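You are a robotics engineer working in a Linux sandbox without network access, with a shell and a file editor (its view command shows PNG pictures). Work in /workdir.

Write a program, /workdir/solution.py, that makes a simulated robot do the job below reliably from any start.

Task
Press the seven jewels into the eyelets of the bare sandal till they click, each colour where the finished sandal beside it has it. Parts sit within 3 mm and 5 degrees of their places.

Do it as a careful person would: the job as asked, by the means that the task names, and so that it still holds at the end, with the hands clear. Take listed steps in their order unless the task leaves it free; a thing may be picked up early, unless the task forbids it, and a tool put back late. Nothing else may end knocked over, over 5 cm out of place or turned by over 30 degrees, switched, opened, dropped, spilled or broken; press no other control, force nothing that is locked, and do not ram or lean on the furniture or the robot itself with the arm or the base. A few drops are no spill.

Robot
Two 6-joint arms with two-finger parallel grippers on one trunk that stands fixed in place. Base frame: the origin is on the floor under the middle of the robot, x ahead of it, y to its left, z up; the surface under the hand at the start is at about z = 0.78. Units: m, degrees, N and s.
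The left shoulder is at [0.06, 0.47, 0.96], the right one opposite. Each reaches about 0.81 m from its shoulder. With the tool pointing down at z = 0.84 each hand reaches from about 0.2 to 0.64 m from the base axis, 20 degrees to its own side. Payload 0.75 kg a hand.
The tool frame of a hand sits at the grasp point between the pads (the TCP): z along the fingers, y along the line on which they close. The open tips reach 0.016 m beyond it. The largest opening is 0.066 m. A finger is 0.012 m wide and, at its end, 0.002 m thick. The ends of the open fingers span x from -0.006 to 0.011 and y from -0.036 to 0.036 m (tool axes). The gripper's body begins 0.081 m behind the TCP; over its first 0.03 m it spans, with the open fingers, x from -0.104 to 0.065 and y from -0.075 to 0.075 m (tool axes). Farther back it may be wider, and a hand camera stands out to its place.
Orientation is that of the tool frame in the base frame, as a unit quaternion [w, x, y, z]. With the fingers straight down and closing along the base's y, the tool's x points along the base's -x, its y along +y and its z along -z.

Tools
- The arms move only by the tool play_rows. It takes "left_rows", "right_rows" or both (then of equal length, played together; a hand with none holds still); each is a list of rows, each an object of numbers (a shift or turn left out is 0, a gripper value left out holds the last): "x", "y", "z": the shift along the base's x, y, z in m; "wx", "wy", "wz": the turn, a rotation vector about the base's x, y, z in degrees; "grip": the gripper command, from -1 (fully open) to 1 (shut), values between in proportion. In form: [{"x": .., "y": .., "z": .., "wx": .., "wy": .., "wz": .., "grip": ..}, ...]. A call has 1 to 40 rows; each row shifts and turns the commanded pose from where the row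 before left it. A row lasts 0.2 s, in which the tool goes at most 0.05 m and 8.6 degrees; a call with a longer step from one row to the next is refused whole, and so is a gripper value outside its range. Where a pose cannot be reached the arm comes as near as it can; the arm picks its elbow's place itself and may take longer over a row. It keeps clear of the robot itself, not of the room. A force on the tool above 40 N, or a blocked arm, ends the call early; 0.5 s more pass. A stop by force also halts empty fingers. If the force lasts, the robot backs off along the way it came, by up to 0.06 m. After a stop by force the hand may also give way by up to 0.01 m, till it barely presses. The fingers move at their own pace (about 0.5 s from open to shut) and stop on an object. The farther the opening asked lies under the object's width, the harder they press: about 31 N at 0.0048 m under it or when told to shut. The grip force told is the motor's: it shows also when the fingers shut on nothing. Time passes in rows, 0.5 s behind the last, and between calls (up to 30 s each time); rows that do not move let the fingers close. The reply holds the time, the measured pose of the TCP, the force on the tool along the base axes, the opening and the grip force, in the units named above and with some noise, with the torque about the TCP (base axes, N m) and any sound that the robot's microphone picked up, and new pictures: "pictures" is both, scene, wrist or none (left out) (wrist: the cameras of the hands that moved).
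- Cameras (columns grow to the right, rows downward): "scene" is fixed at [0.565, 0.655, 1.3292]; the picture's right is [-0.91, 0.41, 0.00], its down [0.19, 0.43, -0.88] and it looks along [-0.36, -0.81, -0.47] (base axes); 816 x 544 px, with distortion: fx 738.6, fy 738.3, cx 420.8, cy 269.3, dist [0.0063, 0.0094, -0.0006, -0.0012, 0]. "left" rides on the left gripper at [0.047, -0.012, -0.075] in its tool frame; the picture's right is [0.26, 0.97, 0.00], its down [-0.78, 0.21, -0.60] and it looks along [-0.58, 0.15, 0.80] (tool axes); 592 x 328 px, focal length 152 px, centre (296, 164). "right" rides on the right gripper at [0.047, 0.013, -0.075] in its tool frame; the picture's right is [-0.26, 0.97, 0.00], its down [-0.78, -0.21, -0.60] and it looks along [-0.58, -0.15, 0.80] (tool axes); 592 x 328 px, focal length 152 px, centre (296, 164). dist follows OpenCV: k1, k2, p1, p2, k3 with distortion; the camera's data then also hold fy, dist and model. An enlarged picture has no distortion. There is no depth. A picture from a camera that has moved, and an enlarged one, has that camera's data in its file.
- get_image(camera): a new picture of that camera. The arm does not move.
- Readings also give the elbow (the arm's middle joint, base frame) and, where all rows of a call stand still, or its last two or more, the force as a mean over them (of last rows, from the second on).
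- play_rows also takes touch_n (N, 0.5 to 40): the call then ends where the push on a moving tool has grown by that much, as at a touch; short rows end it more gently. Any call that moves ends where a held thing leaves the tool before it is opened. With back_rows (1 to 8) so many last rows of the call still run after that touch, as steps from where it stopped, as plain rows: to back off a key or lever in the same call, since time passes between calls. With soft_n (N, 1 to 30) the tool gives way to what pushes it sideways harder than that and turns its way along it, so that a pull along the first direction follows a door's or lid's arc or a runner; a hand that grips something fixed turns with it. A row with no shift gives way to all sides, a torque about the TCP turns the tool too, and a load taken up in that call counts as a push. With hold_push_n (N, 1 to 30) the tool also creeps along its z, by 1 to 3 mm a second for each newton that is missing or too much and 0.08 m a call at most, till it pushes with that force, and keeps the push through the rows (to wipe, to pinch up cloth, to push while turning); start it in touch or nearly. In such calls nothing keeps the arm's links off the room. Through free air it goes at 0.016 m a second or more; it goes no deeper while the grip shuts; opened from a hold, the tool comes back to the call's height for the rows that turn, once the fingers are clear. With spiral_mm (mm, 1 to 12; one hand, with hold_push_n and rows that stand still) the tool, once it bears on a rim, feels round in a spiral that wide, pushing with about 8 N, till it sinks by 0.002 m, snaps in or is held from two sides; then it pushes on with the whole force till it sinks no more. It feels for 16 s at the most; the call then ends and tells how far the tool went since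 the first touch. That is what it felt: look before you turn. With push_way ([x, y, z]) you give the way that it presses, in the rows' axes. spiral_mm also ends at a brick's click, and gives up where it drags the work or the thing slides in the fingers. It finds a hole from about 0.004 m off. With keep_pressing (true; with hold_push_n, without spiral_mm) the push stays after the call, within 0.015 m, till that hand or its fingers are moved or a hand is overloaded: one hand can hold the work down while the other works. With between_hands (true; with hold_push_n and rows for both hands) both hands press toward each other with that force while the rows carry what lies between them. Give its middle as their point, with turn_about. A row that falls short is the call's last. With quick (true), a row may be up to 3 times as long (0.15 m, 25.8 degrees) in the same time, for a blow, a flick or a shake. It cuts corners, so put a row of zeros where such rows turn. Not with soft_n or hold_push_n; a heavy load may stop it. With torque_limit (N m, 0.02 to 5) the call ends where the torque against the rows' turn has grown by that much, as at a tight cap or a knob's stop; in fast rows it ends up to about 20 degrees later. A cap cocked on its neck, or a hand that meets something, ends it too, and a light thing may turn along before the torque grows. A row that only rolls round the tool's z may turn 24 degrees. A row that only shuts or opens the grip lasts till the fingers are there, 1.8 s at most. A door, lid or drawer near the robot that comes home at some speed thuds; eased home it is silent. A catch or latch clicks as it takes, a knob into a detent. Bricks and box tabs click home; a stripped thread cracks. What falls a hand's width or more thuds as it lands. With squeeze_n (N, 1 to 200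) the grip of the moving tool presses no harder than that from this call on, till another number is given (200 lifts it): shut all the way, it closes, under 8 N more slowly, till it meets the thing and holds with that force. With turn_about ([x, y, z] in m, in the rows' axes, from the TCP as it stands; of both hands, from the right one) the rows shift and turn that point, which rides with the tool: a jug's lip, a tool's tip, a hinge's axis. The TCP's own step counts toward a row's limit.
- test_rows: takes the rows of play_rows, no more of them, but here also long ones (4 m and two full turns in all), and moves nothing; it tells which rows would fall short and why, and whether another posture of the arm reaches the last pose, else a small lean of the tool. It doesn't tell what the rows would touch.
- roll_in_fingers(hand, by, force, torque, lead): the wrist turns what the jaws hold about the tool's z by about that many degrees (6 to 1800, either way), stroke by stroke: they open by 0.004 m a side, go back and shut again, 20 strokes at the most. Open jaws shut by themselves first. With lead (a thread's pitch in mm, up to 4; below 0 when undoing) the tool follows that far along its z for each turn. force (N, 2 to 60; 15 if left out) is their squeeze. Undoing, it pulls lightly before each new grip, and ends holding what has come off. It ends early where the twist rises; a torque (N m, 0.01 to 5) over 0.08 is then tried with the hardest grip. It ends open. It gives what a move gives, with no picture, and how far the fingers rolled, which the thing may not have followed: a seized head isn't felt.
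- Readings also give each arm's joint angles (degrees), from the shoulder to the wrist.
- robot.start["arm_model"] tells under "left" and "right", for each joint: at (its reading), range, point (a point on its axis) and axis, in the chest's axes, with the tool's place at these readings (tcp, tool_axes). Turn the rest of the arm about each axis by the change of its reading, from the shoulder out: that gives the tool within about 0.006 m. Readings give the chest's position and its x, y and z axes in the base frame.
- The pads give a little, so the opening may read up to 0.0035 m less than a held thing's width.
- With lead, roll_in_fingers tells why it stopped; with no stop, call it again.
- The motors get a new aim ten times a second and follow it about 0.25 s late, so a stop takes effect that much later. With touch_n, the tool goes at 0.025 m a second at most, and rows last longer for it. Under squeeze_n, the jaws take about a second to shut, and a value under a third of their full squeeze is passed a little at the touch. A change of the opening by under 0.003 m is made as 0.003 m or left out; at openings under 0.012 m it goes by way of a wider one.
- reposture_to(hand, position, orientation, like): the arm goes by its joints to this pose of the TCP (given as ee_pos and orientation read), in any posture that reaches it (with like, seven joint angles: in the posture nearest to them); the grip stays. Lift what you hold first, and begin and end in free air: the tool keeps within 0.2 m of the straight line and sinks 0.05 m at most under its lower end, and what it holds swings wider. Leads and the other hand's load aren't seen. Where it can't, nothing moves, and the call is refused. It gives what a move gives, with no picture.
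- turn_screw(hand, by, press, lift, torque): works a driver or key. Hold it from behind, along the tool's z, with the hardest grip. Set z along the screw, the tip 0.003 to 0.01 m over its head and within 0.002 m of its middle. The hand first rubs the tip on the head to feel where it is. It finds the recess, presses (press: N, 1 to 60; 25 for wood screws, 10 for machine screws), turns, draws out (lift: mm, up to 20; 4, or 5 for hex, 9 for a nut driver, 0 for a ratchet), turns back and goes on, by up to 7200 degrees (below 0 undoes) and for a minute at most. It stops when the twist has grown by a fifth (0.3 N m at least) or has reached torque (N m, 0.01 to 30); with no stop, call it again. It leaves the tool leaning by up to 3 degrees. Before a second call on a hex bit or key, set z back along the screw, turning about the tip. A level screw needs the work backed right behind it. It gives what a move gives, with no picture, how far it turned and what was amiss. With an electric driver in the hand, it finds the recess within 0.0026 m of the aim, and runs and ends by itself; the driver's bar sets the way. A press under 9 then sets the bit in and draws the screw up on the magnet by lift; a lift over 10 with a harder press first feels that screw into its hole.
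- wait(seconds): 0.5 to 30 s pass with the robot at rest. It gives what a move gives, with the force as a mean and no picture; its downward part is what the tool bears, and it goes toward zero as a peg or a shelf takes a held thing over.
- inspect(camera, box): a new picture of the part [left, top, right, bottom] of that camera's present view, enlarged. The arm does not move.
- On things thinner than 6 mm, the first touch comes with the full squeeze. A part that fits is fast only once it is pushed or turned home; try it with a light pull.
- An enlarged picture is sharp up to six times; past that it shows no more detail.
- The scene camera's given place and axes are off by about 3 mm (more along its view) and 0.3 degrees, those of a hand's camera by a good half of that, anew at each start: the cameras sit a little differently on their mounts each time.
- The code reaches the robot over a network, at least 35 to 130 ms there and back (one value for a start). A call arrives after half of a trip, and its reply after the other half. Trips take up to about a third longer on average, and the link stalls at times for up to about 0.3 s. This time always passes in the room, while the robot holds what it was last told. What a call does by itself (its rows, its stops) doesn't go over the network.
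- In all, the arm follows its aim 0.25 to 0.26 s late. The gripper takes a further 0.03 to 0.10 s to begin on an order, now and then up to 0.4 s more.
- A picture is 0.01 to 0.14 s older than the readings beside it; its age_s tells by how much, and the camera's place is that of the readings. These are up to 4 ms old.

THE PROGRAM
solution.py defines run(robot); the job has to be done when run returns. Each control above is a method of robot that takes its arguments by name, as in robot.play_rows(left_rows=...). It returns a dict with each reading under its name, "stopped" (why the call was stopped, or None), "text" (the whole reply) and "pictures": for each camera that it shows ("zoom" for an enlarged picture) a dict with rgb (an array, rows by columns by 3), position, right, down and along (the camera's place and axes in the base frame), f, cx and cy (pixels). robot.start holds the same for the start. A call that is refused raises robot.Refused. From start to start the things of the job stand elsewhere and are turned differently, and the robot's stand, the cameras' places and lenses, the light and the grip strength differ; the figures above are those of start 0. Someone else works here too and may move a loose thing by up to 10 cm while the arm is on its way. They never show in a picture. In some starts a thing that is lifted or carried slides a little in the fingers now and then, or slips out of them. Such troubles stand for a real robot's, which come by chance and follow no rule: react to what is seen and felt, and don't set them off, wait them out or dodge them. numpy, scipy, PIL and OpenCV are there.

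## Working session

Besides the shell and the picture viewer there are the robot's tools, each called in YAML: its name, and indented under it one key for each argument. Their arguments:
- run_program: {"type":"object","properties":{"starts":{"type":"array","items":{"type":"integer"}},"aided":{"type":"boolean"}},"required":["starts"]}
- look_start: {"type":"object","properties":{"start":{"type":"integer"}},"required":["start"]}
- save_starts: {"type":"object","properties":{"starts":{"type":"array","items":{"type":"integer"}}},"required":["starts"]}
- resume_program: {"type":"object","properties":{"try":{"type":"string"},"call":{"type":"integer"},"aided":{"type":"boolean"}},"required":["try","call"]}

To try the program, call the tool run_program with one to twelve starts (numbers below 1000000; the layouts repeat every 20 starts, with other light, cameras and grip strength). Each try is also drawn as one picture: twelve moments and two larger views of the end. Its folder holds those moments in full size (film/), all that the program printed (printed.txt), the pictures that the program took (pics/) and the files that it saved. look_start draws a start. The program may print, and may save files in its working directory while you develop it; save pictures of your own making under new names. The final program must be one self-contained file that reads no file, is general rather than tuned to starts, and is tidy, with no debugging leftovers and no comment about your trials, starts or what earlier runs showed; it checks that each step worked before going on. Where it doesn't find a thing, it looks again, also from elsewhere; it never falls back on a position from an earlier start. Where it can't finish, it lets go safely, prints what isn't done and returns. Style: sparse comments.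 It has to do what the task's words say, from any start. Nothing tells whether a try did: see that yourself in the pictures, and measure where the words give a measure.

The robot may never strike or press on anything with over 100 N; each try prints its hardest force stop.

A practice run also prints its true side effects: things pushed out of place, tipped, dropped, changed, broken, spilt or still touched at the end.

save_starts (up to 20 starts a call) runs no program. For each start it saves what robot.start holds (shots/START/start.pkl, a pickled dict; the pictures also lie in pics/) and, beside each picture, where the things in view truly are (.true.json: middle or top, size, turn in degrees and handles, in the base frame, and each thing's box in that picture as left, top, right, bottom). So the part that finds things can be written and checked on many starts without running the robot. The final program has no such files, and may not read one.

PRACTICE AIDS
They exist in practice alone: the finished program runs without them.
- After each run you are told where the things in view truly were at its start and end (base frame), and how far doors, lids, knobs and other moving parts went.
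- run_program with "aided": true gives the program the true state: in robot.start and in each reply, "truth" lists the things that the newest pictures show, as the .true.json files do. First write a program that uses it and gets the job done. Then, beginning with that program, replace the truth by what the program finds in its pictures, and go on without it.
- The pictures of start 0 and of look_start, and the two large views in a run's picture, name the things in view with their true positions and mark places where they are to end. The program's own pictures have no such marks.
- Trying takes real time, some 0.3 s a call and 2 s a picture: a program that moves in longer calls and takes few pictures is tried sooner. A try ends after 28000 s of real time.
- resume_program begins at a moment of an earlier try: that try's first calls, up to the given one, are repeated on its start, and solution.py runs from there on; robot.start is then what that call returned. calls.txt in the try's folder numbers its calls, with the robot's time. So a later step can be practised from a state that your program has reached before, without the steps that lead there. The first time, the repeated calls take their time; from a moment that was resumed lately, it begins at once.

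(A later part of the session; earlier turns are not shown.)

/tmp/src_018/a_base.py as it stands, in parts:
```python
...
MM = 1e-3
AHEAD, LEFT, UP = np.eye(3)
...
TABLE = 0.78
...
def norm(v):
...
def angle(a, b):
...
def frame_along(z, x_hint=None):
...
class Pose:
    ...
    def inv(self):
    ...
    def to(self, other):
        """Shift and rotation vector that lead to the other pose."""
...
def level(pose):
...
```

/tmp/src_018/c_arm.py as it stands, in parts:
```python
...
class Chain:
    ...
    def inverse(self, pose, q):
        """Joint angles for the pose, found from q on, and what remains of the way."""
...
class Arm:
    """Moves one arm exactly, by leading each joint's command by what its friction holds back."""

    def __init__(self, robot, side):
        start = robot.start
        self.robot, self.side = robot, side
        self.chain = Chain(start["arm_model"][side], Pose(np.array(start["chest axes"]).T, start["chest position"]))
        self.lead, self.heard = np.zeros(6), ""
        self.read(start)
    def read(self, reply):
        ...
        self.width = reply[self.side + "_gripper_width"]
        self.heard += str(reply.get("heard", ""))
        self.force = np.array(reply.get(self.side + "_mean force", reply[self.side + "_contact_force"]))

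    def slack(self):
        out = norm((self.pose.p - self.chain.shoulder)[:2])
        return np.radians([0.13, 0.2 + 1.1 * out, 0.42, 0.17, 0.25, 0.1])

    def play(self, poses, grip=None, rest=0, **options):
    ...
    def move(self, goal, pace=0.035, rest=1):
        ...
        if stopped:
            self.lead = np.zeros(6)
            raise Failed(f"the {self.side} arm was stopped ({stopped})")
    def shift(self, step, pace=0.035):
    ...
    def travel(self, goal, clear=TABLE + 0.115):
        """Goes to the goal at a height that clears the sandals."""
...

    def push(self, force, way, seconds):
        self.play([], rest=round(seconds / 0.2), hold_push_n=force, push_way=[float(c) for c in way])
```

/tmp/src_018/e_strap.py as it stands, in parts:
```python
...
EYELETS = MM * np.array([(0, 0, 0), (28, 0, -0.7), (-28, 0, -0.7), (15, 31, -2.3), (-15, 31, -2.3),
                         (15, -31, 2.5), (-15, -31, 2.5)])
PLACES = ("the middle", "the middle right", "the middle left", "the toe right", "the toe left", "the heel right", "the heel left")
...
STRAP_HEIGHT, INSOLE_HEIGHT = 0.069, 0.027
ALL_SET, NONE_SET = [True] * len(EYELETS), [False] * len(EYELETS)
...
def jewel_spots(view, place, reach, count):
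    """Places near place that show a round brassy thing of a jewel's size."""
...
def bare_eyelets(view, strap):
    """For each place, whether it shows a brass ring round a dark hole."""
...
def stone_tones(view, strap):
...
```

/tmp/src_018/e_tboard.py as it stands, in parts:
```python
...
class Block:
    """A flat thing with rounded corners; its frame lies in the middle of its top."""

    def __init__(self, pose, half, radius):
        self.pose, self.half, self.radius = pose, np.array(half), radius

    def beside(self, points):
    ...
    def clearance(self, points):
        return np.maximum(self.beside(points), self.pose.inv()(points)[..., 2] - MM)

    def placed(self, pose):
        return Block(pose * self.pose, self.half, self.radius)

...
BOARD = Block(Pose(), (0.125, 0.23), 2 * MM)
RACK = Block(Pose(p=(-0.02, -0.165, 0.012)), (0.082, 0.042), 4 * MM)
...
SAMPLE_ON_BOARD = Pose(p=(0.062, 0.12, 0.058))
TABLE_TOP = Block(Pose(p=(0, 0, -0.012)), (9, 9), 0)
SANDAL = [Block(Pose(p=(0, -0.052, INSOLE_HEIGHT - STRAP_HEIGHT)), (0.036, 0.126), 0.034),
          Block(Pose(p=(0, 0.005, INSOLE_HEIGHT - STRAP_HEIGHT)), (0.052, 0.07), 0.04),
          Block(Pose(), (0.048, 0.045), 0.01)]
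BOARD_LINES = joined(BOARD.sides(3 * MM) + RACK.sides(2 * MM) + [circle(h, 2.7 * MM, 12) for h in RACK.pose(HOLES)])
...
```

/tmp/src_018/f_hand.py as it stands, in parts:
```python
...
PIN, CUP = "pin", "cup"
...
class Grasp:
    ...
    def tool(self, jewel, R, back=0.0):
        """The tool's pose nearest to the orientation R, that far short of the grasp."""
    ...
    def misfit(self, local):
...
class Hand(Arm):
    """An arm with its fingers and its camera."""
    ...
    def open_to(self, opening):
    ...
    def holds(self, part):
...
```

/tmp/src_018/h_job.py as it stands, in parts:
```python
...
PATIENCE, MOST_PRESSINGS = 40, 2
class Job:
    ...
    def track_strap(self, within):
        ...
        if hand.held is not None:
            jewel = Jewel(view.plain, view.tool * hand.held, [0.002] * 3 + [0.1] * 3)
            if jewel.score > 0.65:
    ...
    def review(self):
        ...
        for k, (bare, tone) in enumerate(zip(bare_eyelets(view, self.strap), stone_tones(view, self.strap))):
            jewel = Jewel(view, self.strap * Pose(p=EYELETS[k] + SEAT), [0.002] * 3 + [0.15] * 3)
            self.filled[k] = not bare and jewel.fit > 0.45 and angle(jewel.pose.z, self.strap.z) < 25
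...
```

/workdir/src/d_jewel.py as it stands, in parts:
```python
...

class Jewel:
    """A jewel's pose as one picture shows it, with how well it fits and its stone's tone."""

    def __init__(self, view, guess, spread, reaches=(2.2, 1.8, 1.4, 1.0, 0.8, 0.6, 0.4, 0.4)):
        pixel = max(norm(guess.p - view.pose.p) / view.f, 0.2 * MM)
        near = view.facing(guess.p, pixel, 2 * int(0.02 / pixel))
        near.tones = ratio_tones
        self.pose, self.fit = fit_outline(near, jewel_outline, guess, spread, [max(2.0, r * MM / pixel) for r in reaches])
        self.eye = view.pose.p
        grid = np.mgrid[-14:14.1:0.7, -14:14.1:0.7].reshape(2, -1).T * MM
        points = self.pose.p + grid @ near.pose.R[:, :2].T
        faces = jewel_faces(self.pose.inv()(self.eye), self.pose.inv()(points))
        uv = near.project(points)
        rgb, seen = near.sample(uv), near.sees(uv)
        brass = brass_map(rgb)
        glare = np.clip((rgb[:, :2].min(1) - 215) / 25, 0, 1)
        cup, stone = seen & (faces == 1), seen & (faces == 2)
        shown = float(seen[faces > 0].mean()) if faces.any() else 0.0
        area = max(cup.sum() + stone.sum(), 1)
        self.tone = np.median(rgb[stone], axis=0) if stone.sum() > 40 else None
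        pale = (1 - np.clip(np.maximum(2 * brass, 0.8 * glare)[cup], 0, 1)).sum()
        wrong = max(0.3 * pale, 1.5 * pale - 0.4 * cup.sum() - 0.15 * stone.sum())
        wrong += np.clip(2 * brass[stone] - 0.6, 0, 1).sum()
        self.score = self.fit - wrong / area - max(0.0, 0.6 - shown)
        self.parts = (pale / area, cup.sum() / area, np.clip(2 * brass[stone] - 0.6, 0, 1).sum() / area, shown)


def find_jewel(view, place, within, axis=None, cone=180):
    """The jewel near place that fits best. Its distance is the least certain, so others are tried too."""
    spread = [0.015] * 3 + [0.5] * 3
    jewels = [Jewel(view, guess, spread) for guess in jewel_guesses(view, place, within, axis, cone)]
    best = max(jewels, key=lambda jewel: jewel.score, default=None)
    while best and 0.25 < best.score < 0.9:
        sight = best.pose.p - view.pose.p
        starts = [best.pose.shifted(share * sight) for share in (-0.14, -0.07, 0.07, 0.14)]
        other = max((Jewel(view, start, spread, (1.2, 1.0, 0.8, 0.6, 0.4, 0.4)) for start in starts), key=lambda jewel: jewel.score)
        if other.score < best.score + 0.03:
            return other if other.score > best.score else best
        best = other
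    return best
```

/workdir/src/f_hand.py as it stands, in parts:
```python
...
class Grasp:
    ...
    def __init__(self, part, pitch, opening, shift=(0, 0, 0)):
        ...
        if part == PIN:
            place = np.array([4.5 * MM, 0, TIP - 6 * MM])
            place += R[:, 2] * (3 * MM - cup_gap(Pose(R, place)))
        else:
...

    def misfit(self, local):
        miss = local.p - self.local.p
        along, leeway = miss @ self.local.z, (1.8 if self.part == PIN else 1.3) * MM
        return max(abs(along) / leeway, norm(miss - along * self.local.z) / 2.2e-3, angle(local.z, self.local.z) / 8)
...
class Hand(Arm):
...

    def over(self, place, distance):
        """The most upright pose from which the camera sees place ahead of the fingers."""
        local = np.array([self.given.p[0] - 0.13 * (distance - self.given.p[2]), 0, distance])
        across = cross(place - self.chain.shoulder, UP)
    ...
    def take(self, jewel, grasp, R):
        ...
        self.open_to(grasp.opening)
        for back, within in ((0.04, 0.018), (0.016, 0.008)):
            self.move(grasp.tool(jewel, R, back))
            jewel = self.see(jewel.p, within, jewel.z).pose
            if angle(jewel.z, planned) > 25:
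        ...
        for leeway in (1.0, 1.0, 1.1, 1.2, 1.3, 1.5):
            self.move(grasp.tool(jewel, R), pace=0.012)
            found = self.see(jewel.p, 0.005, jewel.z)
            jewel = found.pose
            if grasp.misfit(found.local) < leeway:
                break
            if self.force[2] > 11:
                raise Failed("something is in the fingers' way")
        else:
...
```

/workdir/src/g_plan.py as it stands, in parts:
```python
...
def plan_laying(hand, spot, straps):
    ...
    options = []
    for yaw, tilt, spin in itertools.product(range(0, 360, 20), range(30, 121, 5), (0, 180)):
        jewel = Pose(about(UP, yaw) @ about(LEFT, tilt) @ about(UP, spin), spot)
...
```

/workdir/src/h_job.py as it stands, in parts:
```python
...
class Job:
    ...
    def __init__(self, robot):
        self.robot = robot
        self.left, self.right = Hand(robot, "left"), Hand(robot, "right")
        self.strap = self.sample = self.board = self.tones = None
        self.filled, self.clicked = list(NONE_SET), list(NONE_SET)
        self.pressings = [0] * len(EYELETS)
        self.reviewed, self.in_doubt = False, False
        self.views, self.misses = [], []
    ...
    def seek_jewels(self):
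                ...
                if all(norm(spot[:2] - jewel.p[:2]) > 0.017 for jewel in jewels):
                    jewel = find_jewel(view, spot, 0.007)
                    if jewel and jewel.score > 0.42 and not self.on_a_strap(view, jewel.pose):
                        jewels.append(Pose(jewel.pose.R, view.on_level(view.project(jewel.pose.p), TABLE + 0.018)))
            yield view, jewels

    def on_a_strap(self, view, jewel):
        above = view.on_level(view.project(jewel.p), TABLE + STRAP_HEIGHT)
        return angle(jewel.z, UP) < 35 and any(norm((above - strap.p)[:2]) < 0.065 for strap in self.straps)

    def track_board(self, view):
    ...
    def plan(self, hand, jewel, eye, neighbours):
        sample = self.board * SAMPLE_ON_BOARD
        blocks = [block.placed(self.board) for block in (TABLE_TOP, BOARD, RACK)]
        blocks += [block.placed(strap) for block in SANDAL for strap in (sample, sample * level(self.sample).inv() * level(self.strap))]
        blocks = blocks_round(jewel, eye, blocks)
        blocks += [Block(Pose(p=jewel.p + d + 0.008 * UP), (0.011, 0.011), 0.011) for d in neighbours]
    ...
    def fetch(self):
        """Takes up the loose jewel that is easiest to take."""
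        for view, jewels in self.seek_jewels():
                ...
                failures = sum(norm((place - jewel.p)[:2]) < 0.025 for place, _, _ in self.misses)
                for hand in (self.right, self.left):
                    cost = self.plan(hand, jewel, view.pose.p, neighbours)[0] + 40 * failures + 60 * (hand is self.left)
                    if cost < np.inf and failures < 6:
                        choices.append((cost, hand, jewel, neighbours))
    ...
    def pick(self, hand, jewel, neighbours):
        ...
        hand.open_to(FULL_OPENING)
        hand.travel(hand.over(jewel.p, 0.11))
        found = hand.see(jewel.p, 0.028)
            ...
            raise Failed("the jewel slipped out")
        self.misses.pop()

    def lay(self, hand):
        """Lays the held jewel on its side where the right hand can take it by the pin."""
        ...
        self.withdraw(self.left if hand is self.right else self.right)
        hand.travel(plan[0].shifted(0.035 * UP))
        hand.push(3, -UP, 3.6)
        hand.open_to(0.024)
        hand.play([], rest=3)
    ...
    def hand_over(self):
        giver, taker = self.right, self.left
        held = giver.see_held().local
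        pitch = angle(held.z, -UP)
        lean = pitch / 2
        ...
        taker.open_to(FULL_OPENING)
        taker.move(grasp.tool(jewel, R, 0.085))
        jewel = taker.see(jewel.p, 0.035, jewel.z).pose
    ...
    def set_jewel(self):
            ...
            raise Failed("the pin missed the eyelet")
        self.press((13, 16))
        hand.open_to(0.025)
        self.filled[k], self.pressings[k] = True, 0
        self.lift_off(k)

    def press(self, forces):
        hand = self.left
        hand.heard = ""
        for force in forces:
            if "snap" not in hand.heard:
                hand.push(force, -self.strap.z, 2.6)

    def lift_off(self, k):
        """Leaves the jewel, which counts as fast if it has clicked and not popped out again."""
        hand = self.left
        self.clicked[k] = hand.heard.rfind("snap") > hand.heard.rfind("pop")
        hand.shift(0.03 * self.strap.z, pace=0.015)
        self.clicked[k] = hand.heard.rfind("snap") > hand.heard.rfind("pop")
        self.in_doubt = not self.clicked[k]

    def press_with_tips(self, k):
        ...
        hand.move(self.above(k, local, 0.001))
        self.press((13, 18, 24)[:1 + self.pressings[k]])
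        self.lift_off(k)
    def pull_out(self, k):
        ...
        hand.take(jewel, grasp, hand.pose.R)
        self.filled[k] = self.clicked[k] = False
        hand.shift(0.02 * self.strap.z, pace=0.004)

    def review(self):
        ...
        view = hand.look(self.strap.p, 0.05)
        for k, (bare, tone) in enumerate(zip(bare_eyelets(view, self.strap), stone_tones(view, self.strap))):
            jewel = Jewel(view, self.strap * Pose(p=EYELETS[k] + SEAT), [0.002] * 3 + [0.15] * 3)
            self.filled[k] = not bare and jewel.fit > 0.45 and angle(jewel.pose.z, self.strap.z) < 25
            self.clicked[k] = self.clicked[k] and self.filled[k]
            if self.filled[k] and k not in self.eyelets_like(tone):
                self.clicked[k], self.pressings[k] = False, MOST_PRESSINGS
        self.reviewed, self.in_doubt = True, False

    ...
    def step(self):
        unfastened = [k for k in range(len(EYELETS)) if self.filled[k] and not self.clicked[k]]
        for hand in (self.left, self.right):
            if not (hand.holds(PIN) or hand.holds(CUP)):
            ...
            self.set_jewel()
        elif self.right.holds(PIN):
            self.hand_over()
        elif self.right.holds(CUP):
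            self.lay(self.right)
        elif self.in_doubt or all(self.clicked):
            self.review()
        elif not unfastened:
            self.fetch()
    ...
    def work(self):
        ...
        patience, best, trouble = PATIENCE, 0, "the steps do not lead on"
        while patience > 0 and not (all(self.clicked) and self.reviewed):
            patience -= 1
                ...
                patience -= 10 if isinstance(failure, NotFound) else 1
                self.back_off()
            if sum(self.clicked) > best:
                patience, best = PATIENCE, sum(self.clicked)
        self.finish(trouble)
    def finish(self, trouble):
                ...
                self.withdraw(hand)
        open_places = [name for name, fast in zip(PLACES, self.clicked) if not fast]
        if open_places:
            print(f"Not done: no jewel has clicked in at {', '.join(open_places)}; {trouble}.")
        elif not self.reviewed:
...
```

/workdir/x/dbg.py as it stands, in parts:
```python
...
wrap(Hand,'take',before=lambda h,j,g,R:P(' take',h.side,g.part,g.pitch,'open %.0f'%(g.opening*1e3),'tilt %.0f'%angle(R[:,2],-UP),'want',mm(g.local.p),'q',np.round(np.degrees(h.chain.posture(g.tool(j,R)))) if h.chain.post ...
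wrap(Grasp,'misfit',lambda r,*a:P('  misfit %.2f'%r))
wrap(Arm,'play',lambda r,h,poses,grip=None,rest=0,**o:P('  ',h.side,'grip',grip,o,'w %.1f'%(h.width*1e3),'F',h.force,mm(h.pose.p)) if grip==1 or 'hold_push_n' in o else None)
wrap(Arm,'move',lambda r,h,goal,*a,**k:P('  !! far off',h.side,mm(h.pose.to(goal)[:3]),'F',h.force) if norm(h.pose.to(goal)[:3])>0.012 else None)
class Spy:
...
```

```bash
cd /workdir && python3 - <<'EOF'
s=open('src/d_jewel.py').read()
a=s.index('def find_jewel(')
s=s[:a]+'''def at_best_distance(view, jewel, lean):
    """A jewel's distance is the least certain, so the fit is begun anew from nearer and farther."""
    while 0.25 < jewel.score < 0.9:
        sight = jewel.pose.p - view.pose.p
        starts = [jewel.pose.shifted(share * sight) for share in (-0.14, -0.07, 0.07, 0.14)]
        others = [Jewel(view, start, 0.015, lean, (1.2, 1.0, 0.8, 0.6, 0.4, 0.4)) for start in starts]
        before, jewel = jewel.score, max([jewel] + others, key=lambda other: other.score)
        if jewel.score < before + 0.03:
            break
    return jewel


def find_jewel(view, place, within, axis=None, cone=180):
    """The jewel near place that fits best. Seen end-on, its lean hardly shows, and the expected one is kept."""
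    guesses = jewel_guesses(view, place, within, axis, cone)
    if not guesses:
        return None
    best = at_best_distance(view, max((Jewel(view, g, 0.015, 0.5) for g in guesses), key=lambda j: j.score), 0.5)
    for expected in (UP, -UP) if axis is None else (axis,):
        if 40 < angle(expected, view.pose.p - place) < 140 or all(angle(g.z, expected) > 40 for g in guesses):
            continue
        for guess in jewel_guesses(view, place, within, expected, 14, 1):
            jewel = at_best_distance(view, Jewel(view, Pose(frame_along(expected), guess.p), 0.015, 0.002), 0.002)
            if jewel.score > best.score - 0.07:
                return jewel
    return best
'''
s=s.replace("def __init__(self, view, guess, spread, reaches","def __init__(self, view, guess, within, lean, reaches")
s=s.replace('''        self.pose, self.fit = fit_outline(near, jewel_outline, guess, spread, [max(2.0, r * MM / pixel) for r in reaches])
''','''        reaches = [max(2.0, reach * MM / pixel) for reach in reaches]
        self.pose, self.fit = fit_outline(near, jewel_outline, guess, [within] * 3 + [lean] * 3, reaches)
''')
open('src/d_jewel.py','w').write(s)
s=open('src/h_job.py').read()
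s=s.replace("[0.002] * 3 + [0.1] * 3)","0.002, 0.1)").replace("[0.002] * 3 + [0.15] * 3)","0.002, 0.15)")
open('src/h_job.py','w').write(s)
EOF
F="t>110 or t<65" python3 je.py 2; python3 jv.py "s<.65 or abs(dt)>9 or abs(e+z/40)>5" 36
```

```text
far  up    n 30  dz p10/50/90  -3.6   5.2  46.4  |dz|>3.5: 93%  |dtilt| p50/90  0.0 10.1  score p10/50 0.45 0.75 <.52: 5
far  down  n 22  dz p10/50/90 -10.6  -0.5   3.7  |dz|>3.5: 41%  |dtilt| p50/90  4.4 10.6  score p10/50 0.78 0.84 <.52: 0
mid  lying n  3  dz p10/50/90  -9.4  -3.8  -2.0  |dz|>3.5: 67%  |dtilt| p50/90  3.0 15.4  score p10/50 -0.05 0.80 <.52: 1
mid  up    n  9  dz p10/50/90  -4.8  -1.3   3.3  |dz|>3.5: 33%  |dtilt| p50/90 11.5 16.7  score p10/50 0.45 0.65 <.52: 2
mid  down  n 29  dz p10/50/90  -9.0  -2.2   2.0  |dz|>3.5: 41%  |dtilt| p50/90  5.0 13.6  score p10/50 0.53 0.79 <.52: 3
near lying n  1  dz p10/50/90  -0.6  -0.6  -0.6  |dz|>3.5:  0%  |dtilt| p50/90  0.6  0.6  score p10/50 0.88 0.88 <.52: 0
near up    n 16  dz p10/50/90  -2.0   0.3   3.1  |dz|>3.5: 12%  |dtilt| p50/90  3.6  8.6  score p10/50 0.65 0.75 <.52: 0
near down  n 65  dz p10/50/90  -5.7  -0.5   3.3  |dz|>3.5: 34%  |dtilt| p50/90  3.4 10.2  score p10/50 0.75 0.83 <.52: 1
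t 0.3735899202116402
95
```

View /workdir/v/m.png

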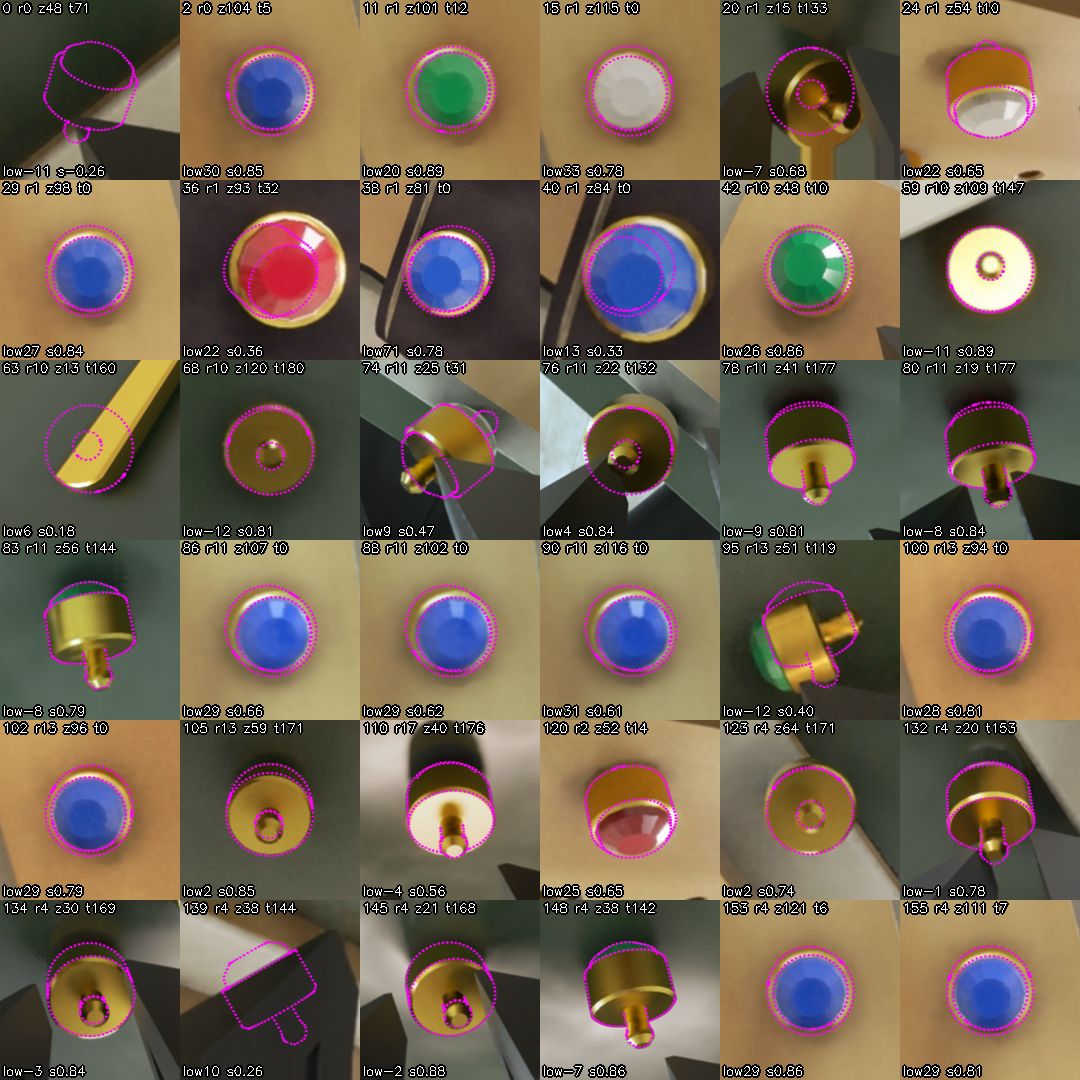

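```bash
cd /workdir && grep -h "heard" runs/018_start6/log.txt | cut -c1-260; cat runs/018_*/log.txt | grep -o "'heard': .*" | sort | uniq -c | cut -c1-200; python3 ctx.py 018_start6 "pop" 0 16 6
```

```text
 157  200.6   !! play_rows {'heard': 'snap'}
 229  297.5   !! play_rows {'heard': 'snap'}
 329  418.8   !! play_rows {'heard': 'snap'}
 396  520.5   !! play_rows {'heard': 'snap'}
 506  682.8   !! play_rows {'heard': 'snap'}
 578  783.8   !! play_rows {'heard': 'snap'}
 630  853.5   !! play_rows {'heard': 'pop, pop, pop, pop, pop, pop'}
 632  855.5   !! play_rows {'heard': 'thud, thud, thud, thud'}
 759 1054.9   !! play_rows {'stopped': 'stopped in row 5 (left hand): the force on the tool passed its limit at 46 N (the readings are from after the stop); the commanded pose is now the measured one', 'heard': 'snap'}
      1 'heard': 'pop, pop, pop, pop, pop, pop'}
     68 'heard': 'snap'}
      1 'heard': 'thud, thud, thud, thud'}
-- 018_start6
 612 n246 s0.84 at [370. -15.8 801.2] tilt 88 local [20.7 -1. 18.2] [ 1. 0.02 -0.04]
 612 misfit 4.21
 612 FAILED something is in the fingers' way
 612 BACK_OFF
 613 FETCH
 617 n247 board s0.99 [436. 42.7 794.2] [ 0.97 3.62 -3.79]
 617 n248 survey [ 406.7 -148.3 795. ]
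 617 PICK right
 620 n249 s0.82 at [364.1 -17.8 796.2] tilt 87 local [ 17.8 -11.1 108.1] [ 0.96 0.27 -0.1 ]
 621 n250 board s0.94 [440.1 33.3 786.8] [-0.24 4.23 -4.86]
 621 plan cost 71 tight 3 walls [(18, 11)]
 622 take right pin 88 open 15 tilt 1 want [19.8 0. 9. ] q [54. 51. 59. 1. 71. 68.]
 625 n251 s0.85 at [368.3 -15.7 800.7] tilt 88 local [23. 3. 45.1] [ 1. 0.01 -0.02]
 627 n252 s0.89 at [369.5 -15.9 801.3] tilt 88 local [20.7 0.8 23.2] [ 1. 0. -0.04]
 629 n253 s0.88 at [370.3 -15.7 801.4] tilt 88 local [20.1 1.4 15.9] [ 1. 0. -0.04]
 629 misfit 3.22
 630 !! play_rows {'heard': 'pop, pop, pop, pop, pop, pop'}
 631 n254 s0.89 at [370.2 -15.6 801.2] tilt 88 local [20.1 -0.8 15.3] [ 1. 0.01 -0.04]
 631 misfit 2.89
 631 FAILED something is in the fingers' way
 631 BACK_OFF
 632 !! play_rows {'heard': 'thud, thud, thud, thud'}
 632 !! far off right [ 1.6 0.4 13.5] F [ 0.9 0.3 -7. ]
```

```bash
cd /workdir && cat > sv.py <<'EOF'
exec(open('dev.py').read())
import multiprocessing as mp
K=[]
for d in sorted(glob.glob(f'/workdir/runs/{sys.argv[1]}_*')):
    ks=[k for k in pickle.load(open(d+'/keep.pkl','rb')) if k['kind']=='survey']; seen=set(); out=[]
    for i,k in enumerate(ks):
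        key=tuple(np.round(k['place'][:2]/.05))
        if key not in seen or i%12==0: out.append(k); k['run']=d.split('start')[1]
        seen.add(key)
    K+=out
def one(k):
    cv2.setNumThreads(1); view=kview(k); out=[]; t=time.process_time()
    for spot in jewel_spots(view,k['place'],.22,12):
        j=find_jewel(view,spot,.007)
        if j:
            near=view.facing(j.pose.p,0.36e-3,90); near.raw=near.rgb
            im=np.clip(near.rgb,0,255).astype(np.uint8); im=cv2.addWeighted(im,.55,draw(near,jewel_outline,j.pose),.45,0)
            out.append((j.score,label(label(im,'%.2f t%.0f'%(j.score,angle(j.pose.z,UP))),'r%s %.0f'%(k['run'],(j.pose.p[2]-TABLE)*1e3),88),j.parts))
    return out,time.process_time()-t
with mp.Pool(2) as p: R=p.map(one,K)
print(len(K),np.mean([r[1] for r in R]))
R=sorted([x for r in R for x in r[0]],key=lambda x:-x[0]); pickle.dump(R,open('/tmp/sv.pkl','wb'))
print(np.histogram([r[0] for r in R],np.arange(0,1.01,.1))[0])
R=[r for r in R if .33<r[0]<.68]; print(len(R)); sheet([r[1] for r in R[::max(1,round(len(R)/130))]][:144],12)
EOF
time python3 sv.py 018
```

```text
102 2.7587082513725485
[ 78  74  20  13  18  37  85  74 195  38]
134
real	2m29.980s
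user	4m41.775s
sys	0m1.017s
```

View /workdir/v/m.png

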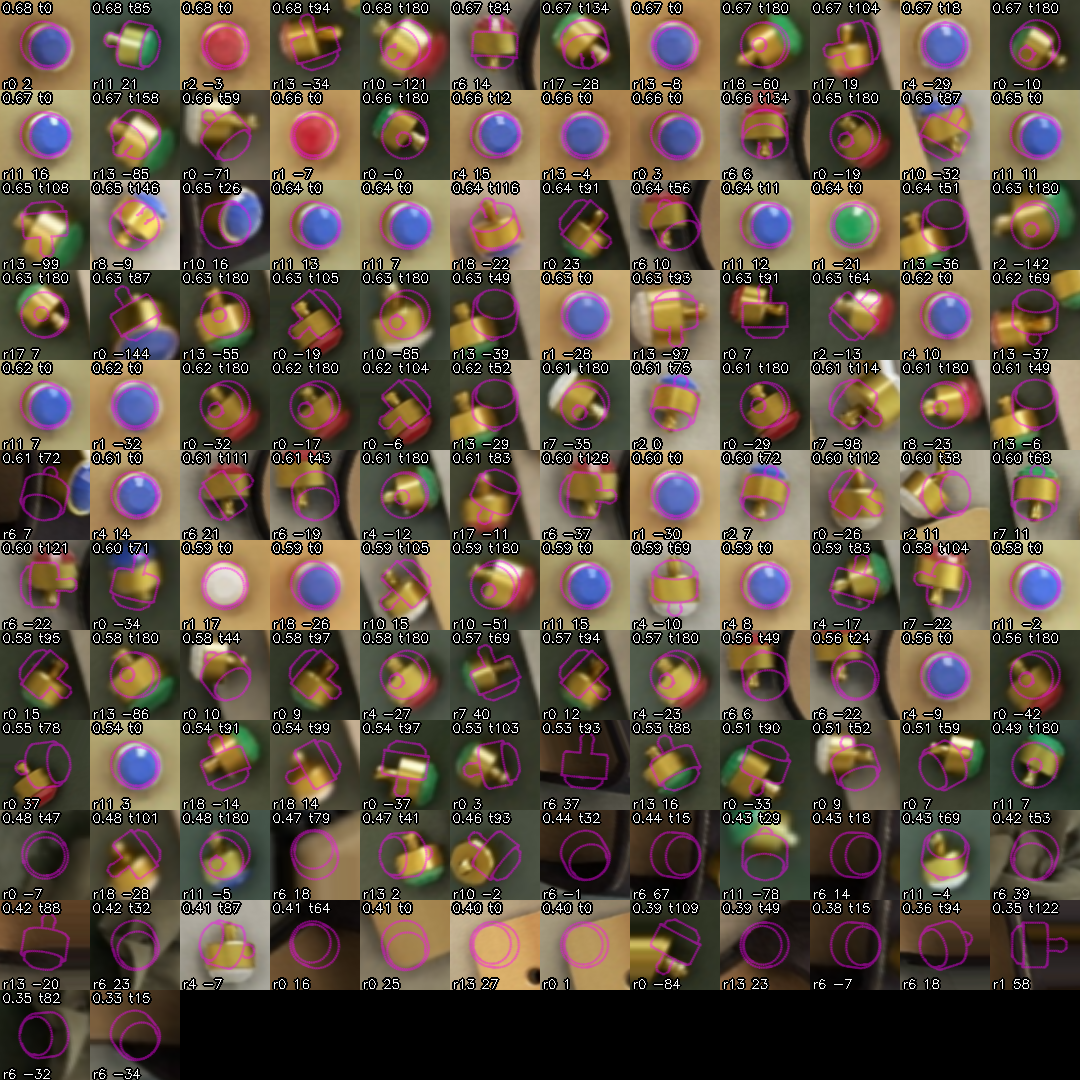

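```bash
cd /workdir && python3 - <<'EOF'
s=open('src/d_jewel.py').read()
a=s.index('class Jewel:')
s=s[:a]+'''class Jewel:
    """A jewel's pose as one picture shows it, with how well it fits and its stone's tone."""

    def __init__(self, view, guess, within, lean, reaches=(2.2, 1.8, 1.4, 1.0, 0.8, 0.6, 0.4, 0.4)):
        pixel = max(norm(guess.p - view.pose.p) / view.f, 0.2 * MM)
        near = view.facing(guess.p, pixel, 2 * int(0.02 / pixel))
        near.tones = ratio_tones
        reaches = [max(2.0, reach * MM / pixel) for reach in reaches]
        self.pose, self.fit = fit_outline(near, jewel_outline, guess, [within] * 3 + [lean] * 3, reaches)
        self.eye, self.lean = view.pose.p, lean
        points = self.pose.p + (np.mgrid[:STAMP, :STAMP].reshape(2, -1).T - STAMP // 2) * GRAIN @ near.pose.R[:, :2].T
        faces = jewel_faces(self.pose.inv()(self.eye), self.pose.inv()(points))
        uv = near.project(points)
        rgb, seen = near.sample(uv), near.sees(uv)
        stone = seen & (faces == 2)
        self.tone = np.median(rgb[stone], axis=0) if stone.sum() > 40 else None
        shown = float(seen[faces > 0].mean()) if faces.any() else 0.0
        self.score = self.fit - miscoloured(rgb, seen, faces) - max(0.0, 0.6 - shown)


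def miscoloured(rgb, seen, faces):
    """Share of a jewel's area that is not brassy where it should be, or brassy where it should not."""
    brass, glare = brass_map(rgb), np.clip((rgb[:, :2].min(1) - 215) / 25, 0, 1)
    cup, stone = seen & (faces == 1), seen & (faces == 2)
    away = cv2.distanceTransform(np.uint8(faces == 0).reshape(STAMP, STAMP), cv2.DIST_L2, 3).ravel()
    ground = np.percentile(np.append(brass[seen & (away > 4)], 0), 80)
    pale = (1 - np.clip(np.maximum(2 * brass, 0.8 * glare)[cup], 0, 1)).sum()
    wrong = max(0.3 * pale, 1.5 * pale - 0.4 * cup.sum() - 0.15 * stone.sum())
    wrong += np.clip(2 * brass[stone] - 0.6, 0, 1).sum()
    wrong += 1.5 * np.clip(3 * (brass[seen & (away > 1.5) & (away <= 4)] - ground - 0.2), 0, 1).sum()
    return wrong / max(cup.sum() + stone.sum(), 1)


def find_jewel(view, place, within, axis=None, cone=180):
    """The jewel near place that fits best. Seen end-on, its lean hardly shows, and the expected one is kept."""
    def best_of(starts, lean, *reaches):
        jewels = [Jewel(view, start, 0.015, lean, *reaches) for start in starts]
        for jewel in jewels:
            jewel.score -= 10 * max(0.0, abs(view.depth(jewel.pose.p) - view.depth(place)) - within - 0.012)
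        return max(jewels, key=lambda jewel: jewel.score)

    def at_best_distance(jewel):
        while 0.2 < jewel.score < 0.9 and view.depth(place) < 0.25:
            starts = [jewel.pose.shifted(share * (jewel.pose.p - view.pose.p)) for share in (-0.14, -0.07, 0.07, 0.14)]
            other = best_of(starts, jewel.lean, (1.2, 1.0, 0.8, 0.6, 0.4, 0.4))
            if other.score < jewel.score + 0.03:
                return other if other.score > jewel.score else jewel
            jewel = other
        return jewel

    guesses = jewel_guesses(view, place, within, axis, cone)
    if not guesses:
        return None
    best = at_best_distance(best_of(guesses, 0.5))
    for expected in (UP, -UP) if axis is None else (axis,):
        if not 40 < angle(expected, view.pose.p - place) < 140 and any(angle(g.z, expected) < 40 for g in guesses):
            for guess in jewel_guesses(view, place, within, expected, 14, 1):
                jewel = at_best_distance(best_of([Pose(frame_along(expected), guess.p)], 0.002))
                if jewel.score > best.score - 0.07:
                    return jewel
    return best
'''
open('src/d_jewel.py','w').write(s)
s=open('sv.py').read().replace("spot,.007","spot,.012").replace(",j.parts","")
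open('sv.py','w').write(s)
EOF
time python3 sv.py 018
```

```text
102 2.495038080686275
[ 74  74  25  12  14  24  56 122 198  33]
87
real	2m14.366s
user	4m14.867s
sys	0m1.135s
```

View /workdir/v/m.png

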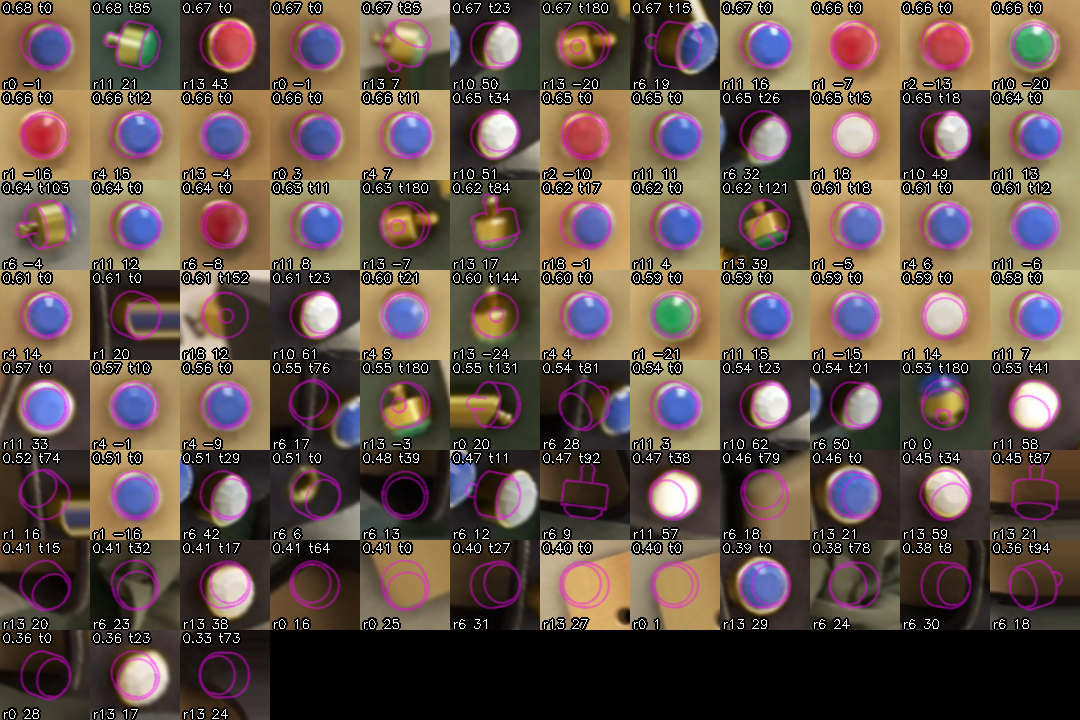

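```bash
cd /workdir && cat > ed.py <<'EOF'
def ed(f,*pairs):
    f='/workdir/'+f; s=open(f).read()
    for a,b in zip(pairs[::2],pairs[1::2]):
        assert s.count(a)==1,(f,s.count(a),a[:70])
        s=s.replace(a,b)
    open(f,'w').write(s)
EOF
python3 - <<'EOF'
from ed import ed
ed('src/d_jewel.py','''        if not 40 < angle(expected, view.pose.p - place) < 140 and any(angle(g.z, expected) < 40 for g in guesses):
''','''        aslant = 90 - abs(90 - angle(expected, view.pose.p - place))
        if aslant < 40 and any(angle(guess.z, expected) < 40 for guess in guesses):
''','best.score - 0.07:','best.score - 0.0018 * (50 - aslant):')
ed('src/c_arm.py','def __init__(self, robot, side):','def __init__(self, robot, side, sounds):',
'self.robot, self.side = robot, side','self.robot, self.side, self.sounds = robot, side, sounds',
'self.lead, self.heard = np.zeros(6), ""','self.lead = np.zeros(6)',
'''        self.heard += str(reply.get("heard", ""))
        self.force = np.array(reply.get(self.side + "_mean force", reply[self.side + "_contact_force"]))
''','''        self.force = np.array(reply.get(self.side + "_mean force", reply[self.side + "_contact_force"]))
        self.hear(reply)

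    def hear(self, reply):
        self.sounds.extend(str(reply.get("heard", "")).split(", "))
''',
'''    def push(self, force''','''    def touch_down(self, pose):
        """Lowers the hand through the pose till something holds it up, then takes the load off."""
        self.move(pose.shifted(0.012 * UP), pace=0.012)
        for depth in (0.006, 0.012, 0.018):
            goal = pose.shifted(-depth * UP)
            self.move(goal, pace=0.005)
            short = self.pose.p[2] - goal.p[2]
            if short > 0.004:
                break
        self.play([goal, goal.shifted(short * UP)])

    def push(self, force''')
ed('src/e_tboard.py','''    def __init__(self, pose, half, radius):
        self.pose, self.half, self.radius = pose, np.array(half), radius
''','''    def __init__(self, pose, half, radius, margin=0.0):
        self.pose, self.half, self.radius, self.margin = pose, np.array(half), radius, margin
''','np.maximum(self.beside(points), self.pose.inv()(points)[..., 2] - MM)','np.maximum(self.beside(points) - self.margin, self.pose.inv()(points)[..., 2] - MM)',
'Block(pose * self.pose, self.half, self.radius)','Block(pose * self.pose, self.half, self.radius, self.margin)',
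'(0.036, 0.126), 0.034)','(0.036, 0.126), 0.034, 7 * MM)','(0.052, 0.07), 0.04)','(0.052, 0.07), 0.04, 5 * MM)','(0.048, 0.045), 0.01)','(0.048, 0.045), 0.01, 5 * MM)')
ed('src/f_hand.py','TIP - 6 * MM])\n            place +=','TIP - 5.2 * MM])\n            place +=',
'''    def misfit(self, local):
        miss = local.p - self.local.p
''','''    def misfit(self, local, grounded):
        """Fingers that stand on the ground are as deep as they can be, so a little more depth is not missed."""
        miss = local.p - self.local.p
        miss[2] -= grounded * np.clip(miss[2], 0, 1.5 * MM)
''',
'''    def __init__(self, robot, side):
        super().__init__(robot, side)''','''    def __init__(self, robot, side, sounds):
        super().__init__(robot, side, sounds)''',
'''        self.heard += str(reply.get("heard", ""))
''','''        self.hear(reply)
''',
'def over(self, place, distance):','def over(self, place, distance, slant=0.13):','- 0.13 * (distance','- slant * (distance',
'''((0.04, 0.018), (0.016, 0.008)):
            self.move(grasp.tool(jewel, R, back))
''','''((0.04, 0.018), (0.018, 0.008), (0.006, 0.005)):
            self.move(grasp.tool(jewel, R, back), pace=max(back, 0.012))
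''',
'''            self.move(grasp.tool(jewel, R), pace=0.012)
            found = self.see(jewel.p, 0.005, jewel.z)
            jewel = found.pose
            if grasp.misfit(found.local) < leeway:
                break
            if self.force[2] > 11:
''','''            goal = grasp.tool(jewel, R)
            self.move(goal, pace=0.008)
            blocked = self.force[2] > 9 or (goal.p - self.pose.p) @ goal.z > 4.5 * MM
            found = self.see(jewel.p, 0.005, jewel.z)
            jewel = found.pose
            if grasp.misfit(found.local, blocked) < leeway:
                break
            if blocked:
''')
ed('src/g_plan.py','range(30, 121, 5)','range(0, 181, 5)')
ed('src/h_job.py','''        self.left, self.right = Hand(robot, "left"), Hand(robot, "right")
''','''        self.sounds = []
        self.left, self.right = Hand(robot, "left", self.sounds), Hand(robot, "right", self.sounds)
''',
'''        self.pressings = [0] * len(EYELETS)
        self.reviewed''','''        self.pressings, self.miscoloured = [0] * len(EYELETS), []
        self.fast = self.fumbles = 0
        self.reviewed''',
'''                    jewel = find_jewel(view, spot, 0.007)
                    if jewel and jewel.score > 0.42 and not self.on_a_strap(view, jewel.pose):
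''','''                    jewel = find_jewel(view, spot, 0.012)
                    if jewel and jewel.score > 0.48 and self.is_loose(view, jewel):
''',
'''    def on_a_strap(self, view, jewel):
        above = view.on_level(view.project(jewel.p), TABLE + STRAP_HEIGHT)
        return angle(jewel.z, UP) < 35 and any(norm((above - strap.p)[:2]) < 0.065 for strap in self.straps)
''','''    def is_loose(self, view, jewel):
        uv = view.project(jewel.pose.p)
        above = view.on_level(uv, TABLE + STRAP_HEIGHT)
        on_strap, on_sample = (norm((above - strap.p)[:2]) < 0.062 for strap in self.straps)
        toppled = angle(jewel.pose.z, UP) > 50 and jewel.score > 0.68
        return view.sees(uv, 6) and not on_sample and (toppled or not on_strap)

    def sandals(self):
        """The sandals' frames as the right hand finds them, by way of the board."""
        sample = self.board * SAMPLE_ON_BOARD
        return [sample * level(self.sample).inv() * level(self.strap), sample]
''',
'''        sample = self.board * SAMPLE_ON_BOARD
        blocks = [block.placed(self.board) for block in (TABLE_TOP, BOARD, RACK)]
        blocks += [block.placed(strap) for block in SANDAL for strap in (sample, sample * level(self.sample).inv() * level(self.strap))]
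''','''        blocks = [block.placed(self.board) for block in (TABLE_TOP, BOARD, RACK)]
        blocks += [block.placed(strap) for block in SANDAL for strap in self.sandals()]
''',
'''        """Takes up the loose jewel that is easiest to take."""''','''        """Takes up the easiest jewel; first those close to the sandal, as a knock on it loosens the set ones."""''',
'''                for hand in (self.right, self.left):
                    cost = self.plan(hand, jewel, view.pose.p, neighbours)[0] + 40 * failures + 60 * (hand is self.left)
''','''                urgent = failures < 3 and min(block.placed(self.sandals()[0]).beside(jewel.p) for block in SANDAL) < 0.035
                for hand in (self.right, self.left):
                    cost = self.plan(hand, jewel, view.pose.p, neighbours)[0] + 40 * failures + 60 * (hand is self.left)
                    cost -= 300 * urgent
''',
'hand.over(jewel.p, 0.11))','hand.over(jewel.p, 0.11, 0.36))',
'''        self.misses.pop()
''','''        self.misses.pop()
        self.fumbles = 0
''',
'''        hand.travel(plan[0].shifted(0.035 * UP))
        hand.push(3, -UP, 3.6)
''','''        hand.travel(plan[0].shifted(0.035 * UP))
        hand.touch_down(plan[0])
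''',
'''        giver, taker = self.right, self.left
''','''        giver, taker = self.right, self.left
        self.fumbles += 1
''',
'taker.move(grasp.tool(jewel, R, 0.085))','taker.move(grasp.tool(jewel, R, 0.085).shifted(0.03 * R[:, 0]))',
'''        self.press((13, 16))
        hand.open_to(0.025)
        self.filled[k], self.pressings[k] = True, 0
        self.lift_off(k)

    def press(self, forces):
        hand = self.left
        hand.heard = ""
        for force in forces:
            if "snap" not in hand.heard:
                hand.push(force, -self.strap.z, 2.6)

    def lift_off(self, k):
        """Leaves the jewel, which counts as fast if it has clicked and not popped out again."""
        hand = self.left
        self.clicked[k] = hand.heard.rfind("snap") > hand.heard.rfind("pop")
        hand.shift(0.03 * self.strap.z, pace=0.015)
        self.clicked[k] = hand.heard.rfind("snap") > hand.heard.rfind("pop")
        self.in_doubt = not self.clicked[k]
''','''        self.press(k, (13, 16))
        hand.open_to(0.025)
        self.filled[k], self.pressings[k] = True, 0
        self.lift_off(k)

    def press(self, k, forces):
        for force in forces:
            if "snap" not in self.sounds:
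                self.left.push(force, -self.strap.z, 2.6)
        self.clicked[k] = "snap" in self.sounds

    def lift_off(self, k):
        self.left.shift(0.03 * self.strap.z, pace=0.015)
        self.in_doubt = not self.clicked[k]

    def count_clicks(self):
        """A pop does not tell which jewel came loose, so all are suspect till as many have clicked again."""
        self.fast = max(0, self.fast + self.sounds.count("snap") - self.sounds.count("pop"))
        if "pop" in self.sounds:
            self.reviewed, self.in_doubt = False, True
        self.sounds.clear()
        if self.fast < sum(self.clicked):
            self.clicked, self.pressings = list(NONE_SET), [0] * len(EYELETS)
        elif self.fast == sum(self.filled) and not self.in_doubt:
            self.clicked = list(self.filled)
''',
'self.press((13, 18, 24)[:1 + self.pressings[k]])','self.press(k, (13, 18, 24)[:1 + self.pressings[k]])',
'''        self.filled[k] = self.clicked[k] = False
''','''        self.filled[k] = self.clicked[k] = False
        self.miscoloured = []
''',
'''        for k, (bare, tone) in enumerate(zip(bare_eyelets(view, self.strap), stone_tones(view, self.strap))):
''','''        for k, bare in enumerate(bare_eyelets(view, self.strap)):
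''',
'''            if self.filled[k] and k not in self.eyelets_like(tone):
                self.clicked[k], self.pressings[k] = False, MOST_PRESSINGS
''','''        tones = stone_tones(view, self.strap)
        self.miscoloured = [k for k, tone in enumerate(tones) if self.filled[k] and k not in self.eyelets_like(tone)]
        if self.fast > sum(self.filled):
            self.fast = sum(self.clicked)
''',
'''        unfastened = [k for k in range(len(EYELETS)) if self.filled[k] and not self.clicked[k]]
''','''        unfastened = [k for k in np.argsort(self.pressings, kind="stable") if self.filled[k] and not self.clicked[k]]
''',
'''        elif self.right.holds(PIN):
            self.hand_over()
        elif self.right.holds(CUP):
            self.lay(self.right)
        elif self.in_doubt or all(self.clicked):
            self.review()
''','''        elif self.right.holds(PIN) and self.fumbles < 3:
            self.hand_over()
        elif self.right.held is not None:
            self.lay(self.right)
        elif self.in_doubt or (all(self.clicked) and not self.reviewed):
            self.review()
        elif self.miscoloured:
            self.pull_out(self.miscoloured[0])
''',
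'''not (all(self.clicked) and self.reviewed):''','''not (all(self.clicked) and self.reviewed and not self.miscoloured):''',
'''                self.back_off()
            if sum''','''                self.back_off()
            self.count_clicks()
            if sum''',
'''[name for name, fast in zip(PLACES, self.clicked) if not fast]''','''[name for k, name in enumerate(PLACES) if not self.clicked[k] or k in self.miscoloured]''',
'no jewel has clicked in at','no jewel of the right colour has clicked in at')
ed('x/dbg.py','''wrap(Arm,'move',lambda''','''_mv=Arm.move
def _move(h,goal,*a,**k):
    q0,l0,sl,p0=h.q.copy(),h.lead.copy(),h.slack(),h.pose
    pl=h.play; got=[]
    h.play=lambda poses,**o:(got.append(poses),pl(poses,**o))[1]
    try: _mv(h,goal,*a,**k)
    finally: del h.play
    KEEP.append(dict(kind='move',side=h.side,by=sys._getframe(2).f_code.co_name,q0=q0,l0=l0,slack=sl,q=h.q.copy(),aim=h.chain.inverse(got[0][-1],h.q)[0],goal=h.chain.inverse(goal,h.q)[0],miss=h.pose.to(goal),way=p0.to(goal),F=h.force,R=h.pose.R))
Arm.move=_move
wrap(Arm,'touch_down',lambda r,h,p:P('  touched',mm(h.pose.p-p.p),'F',h.force))
wrap(Arm,'move',lambda''',"P('  misfit %.2f'%r))","P('  misfit %.2f'%r,'blocked'*bool(a[2])))")
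EOF
python3 build.py x/dbg.py && python3 p2.py 2>&1 | tail -22
```

```text
Traceback (most recent call last):
  File "/workdir/p2.py", line 4, in <module>
    r=Rb(); r.start=pickle.load(open(f'shots/{s}/start.pkl','rb')); L,R=Hand(r,'left'),Hand(r,'right')
                                                                        ~~~~^^^^^^^^^^
TypeError: Hand.__init__() missing 1 required positional argument: 'sounds'
```

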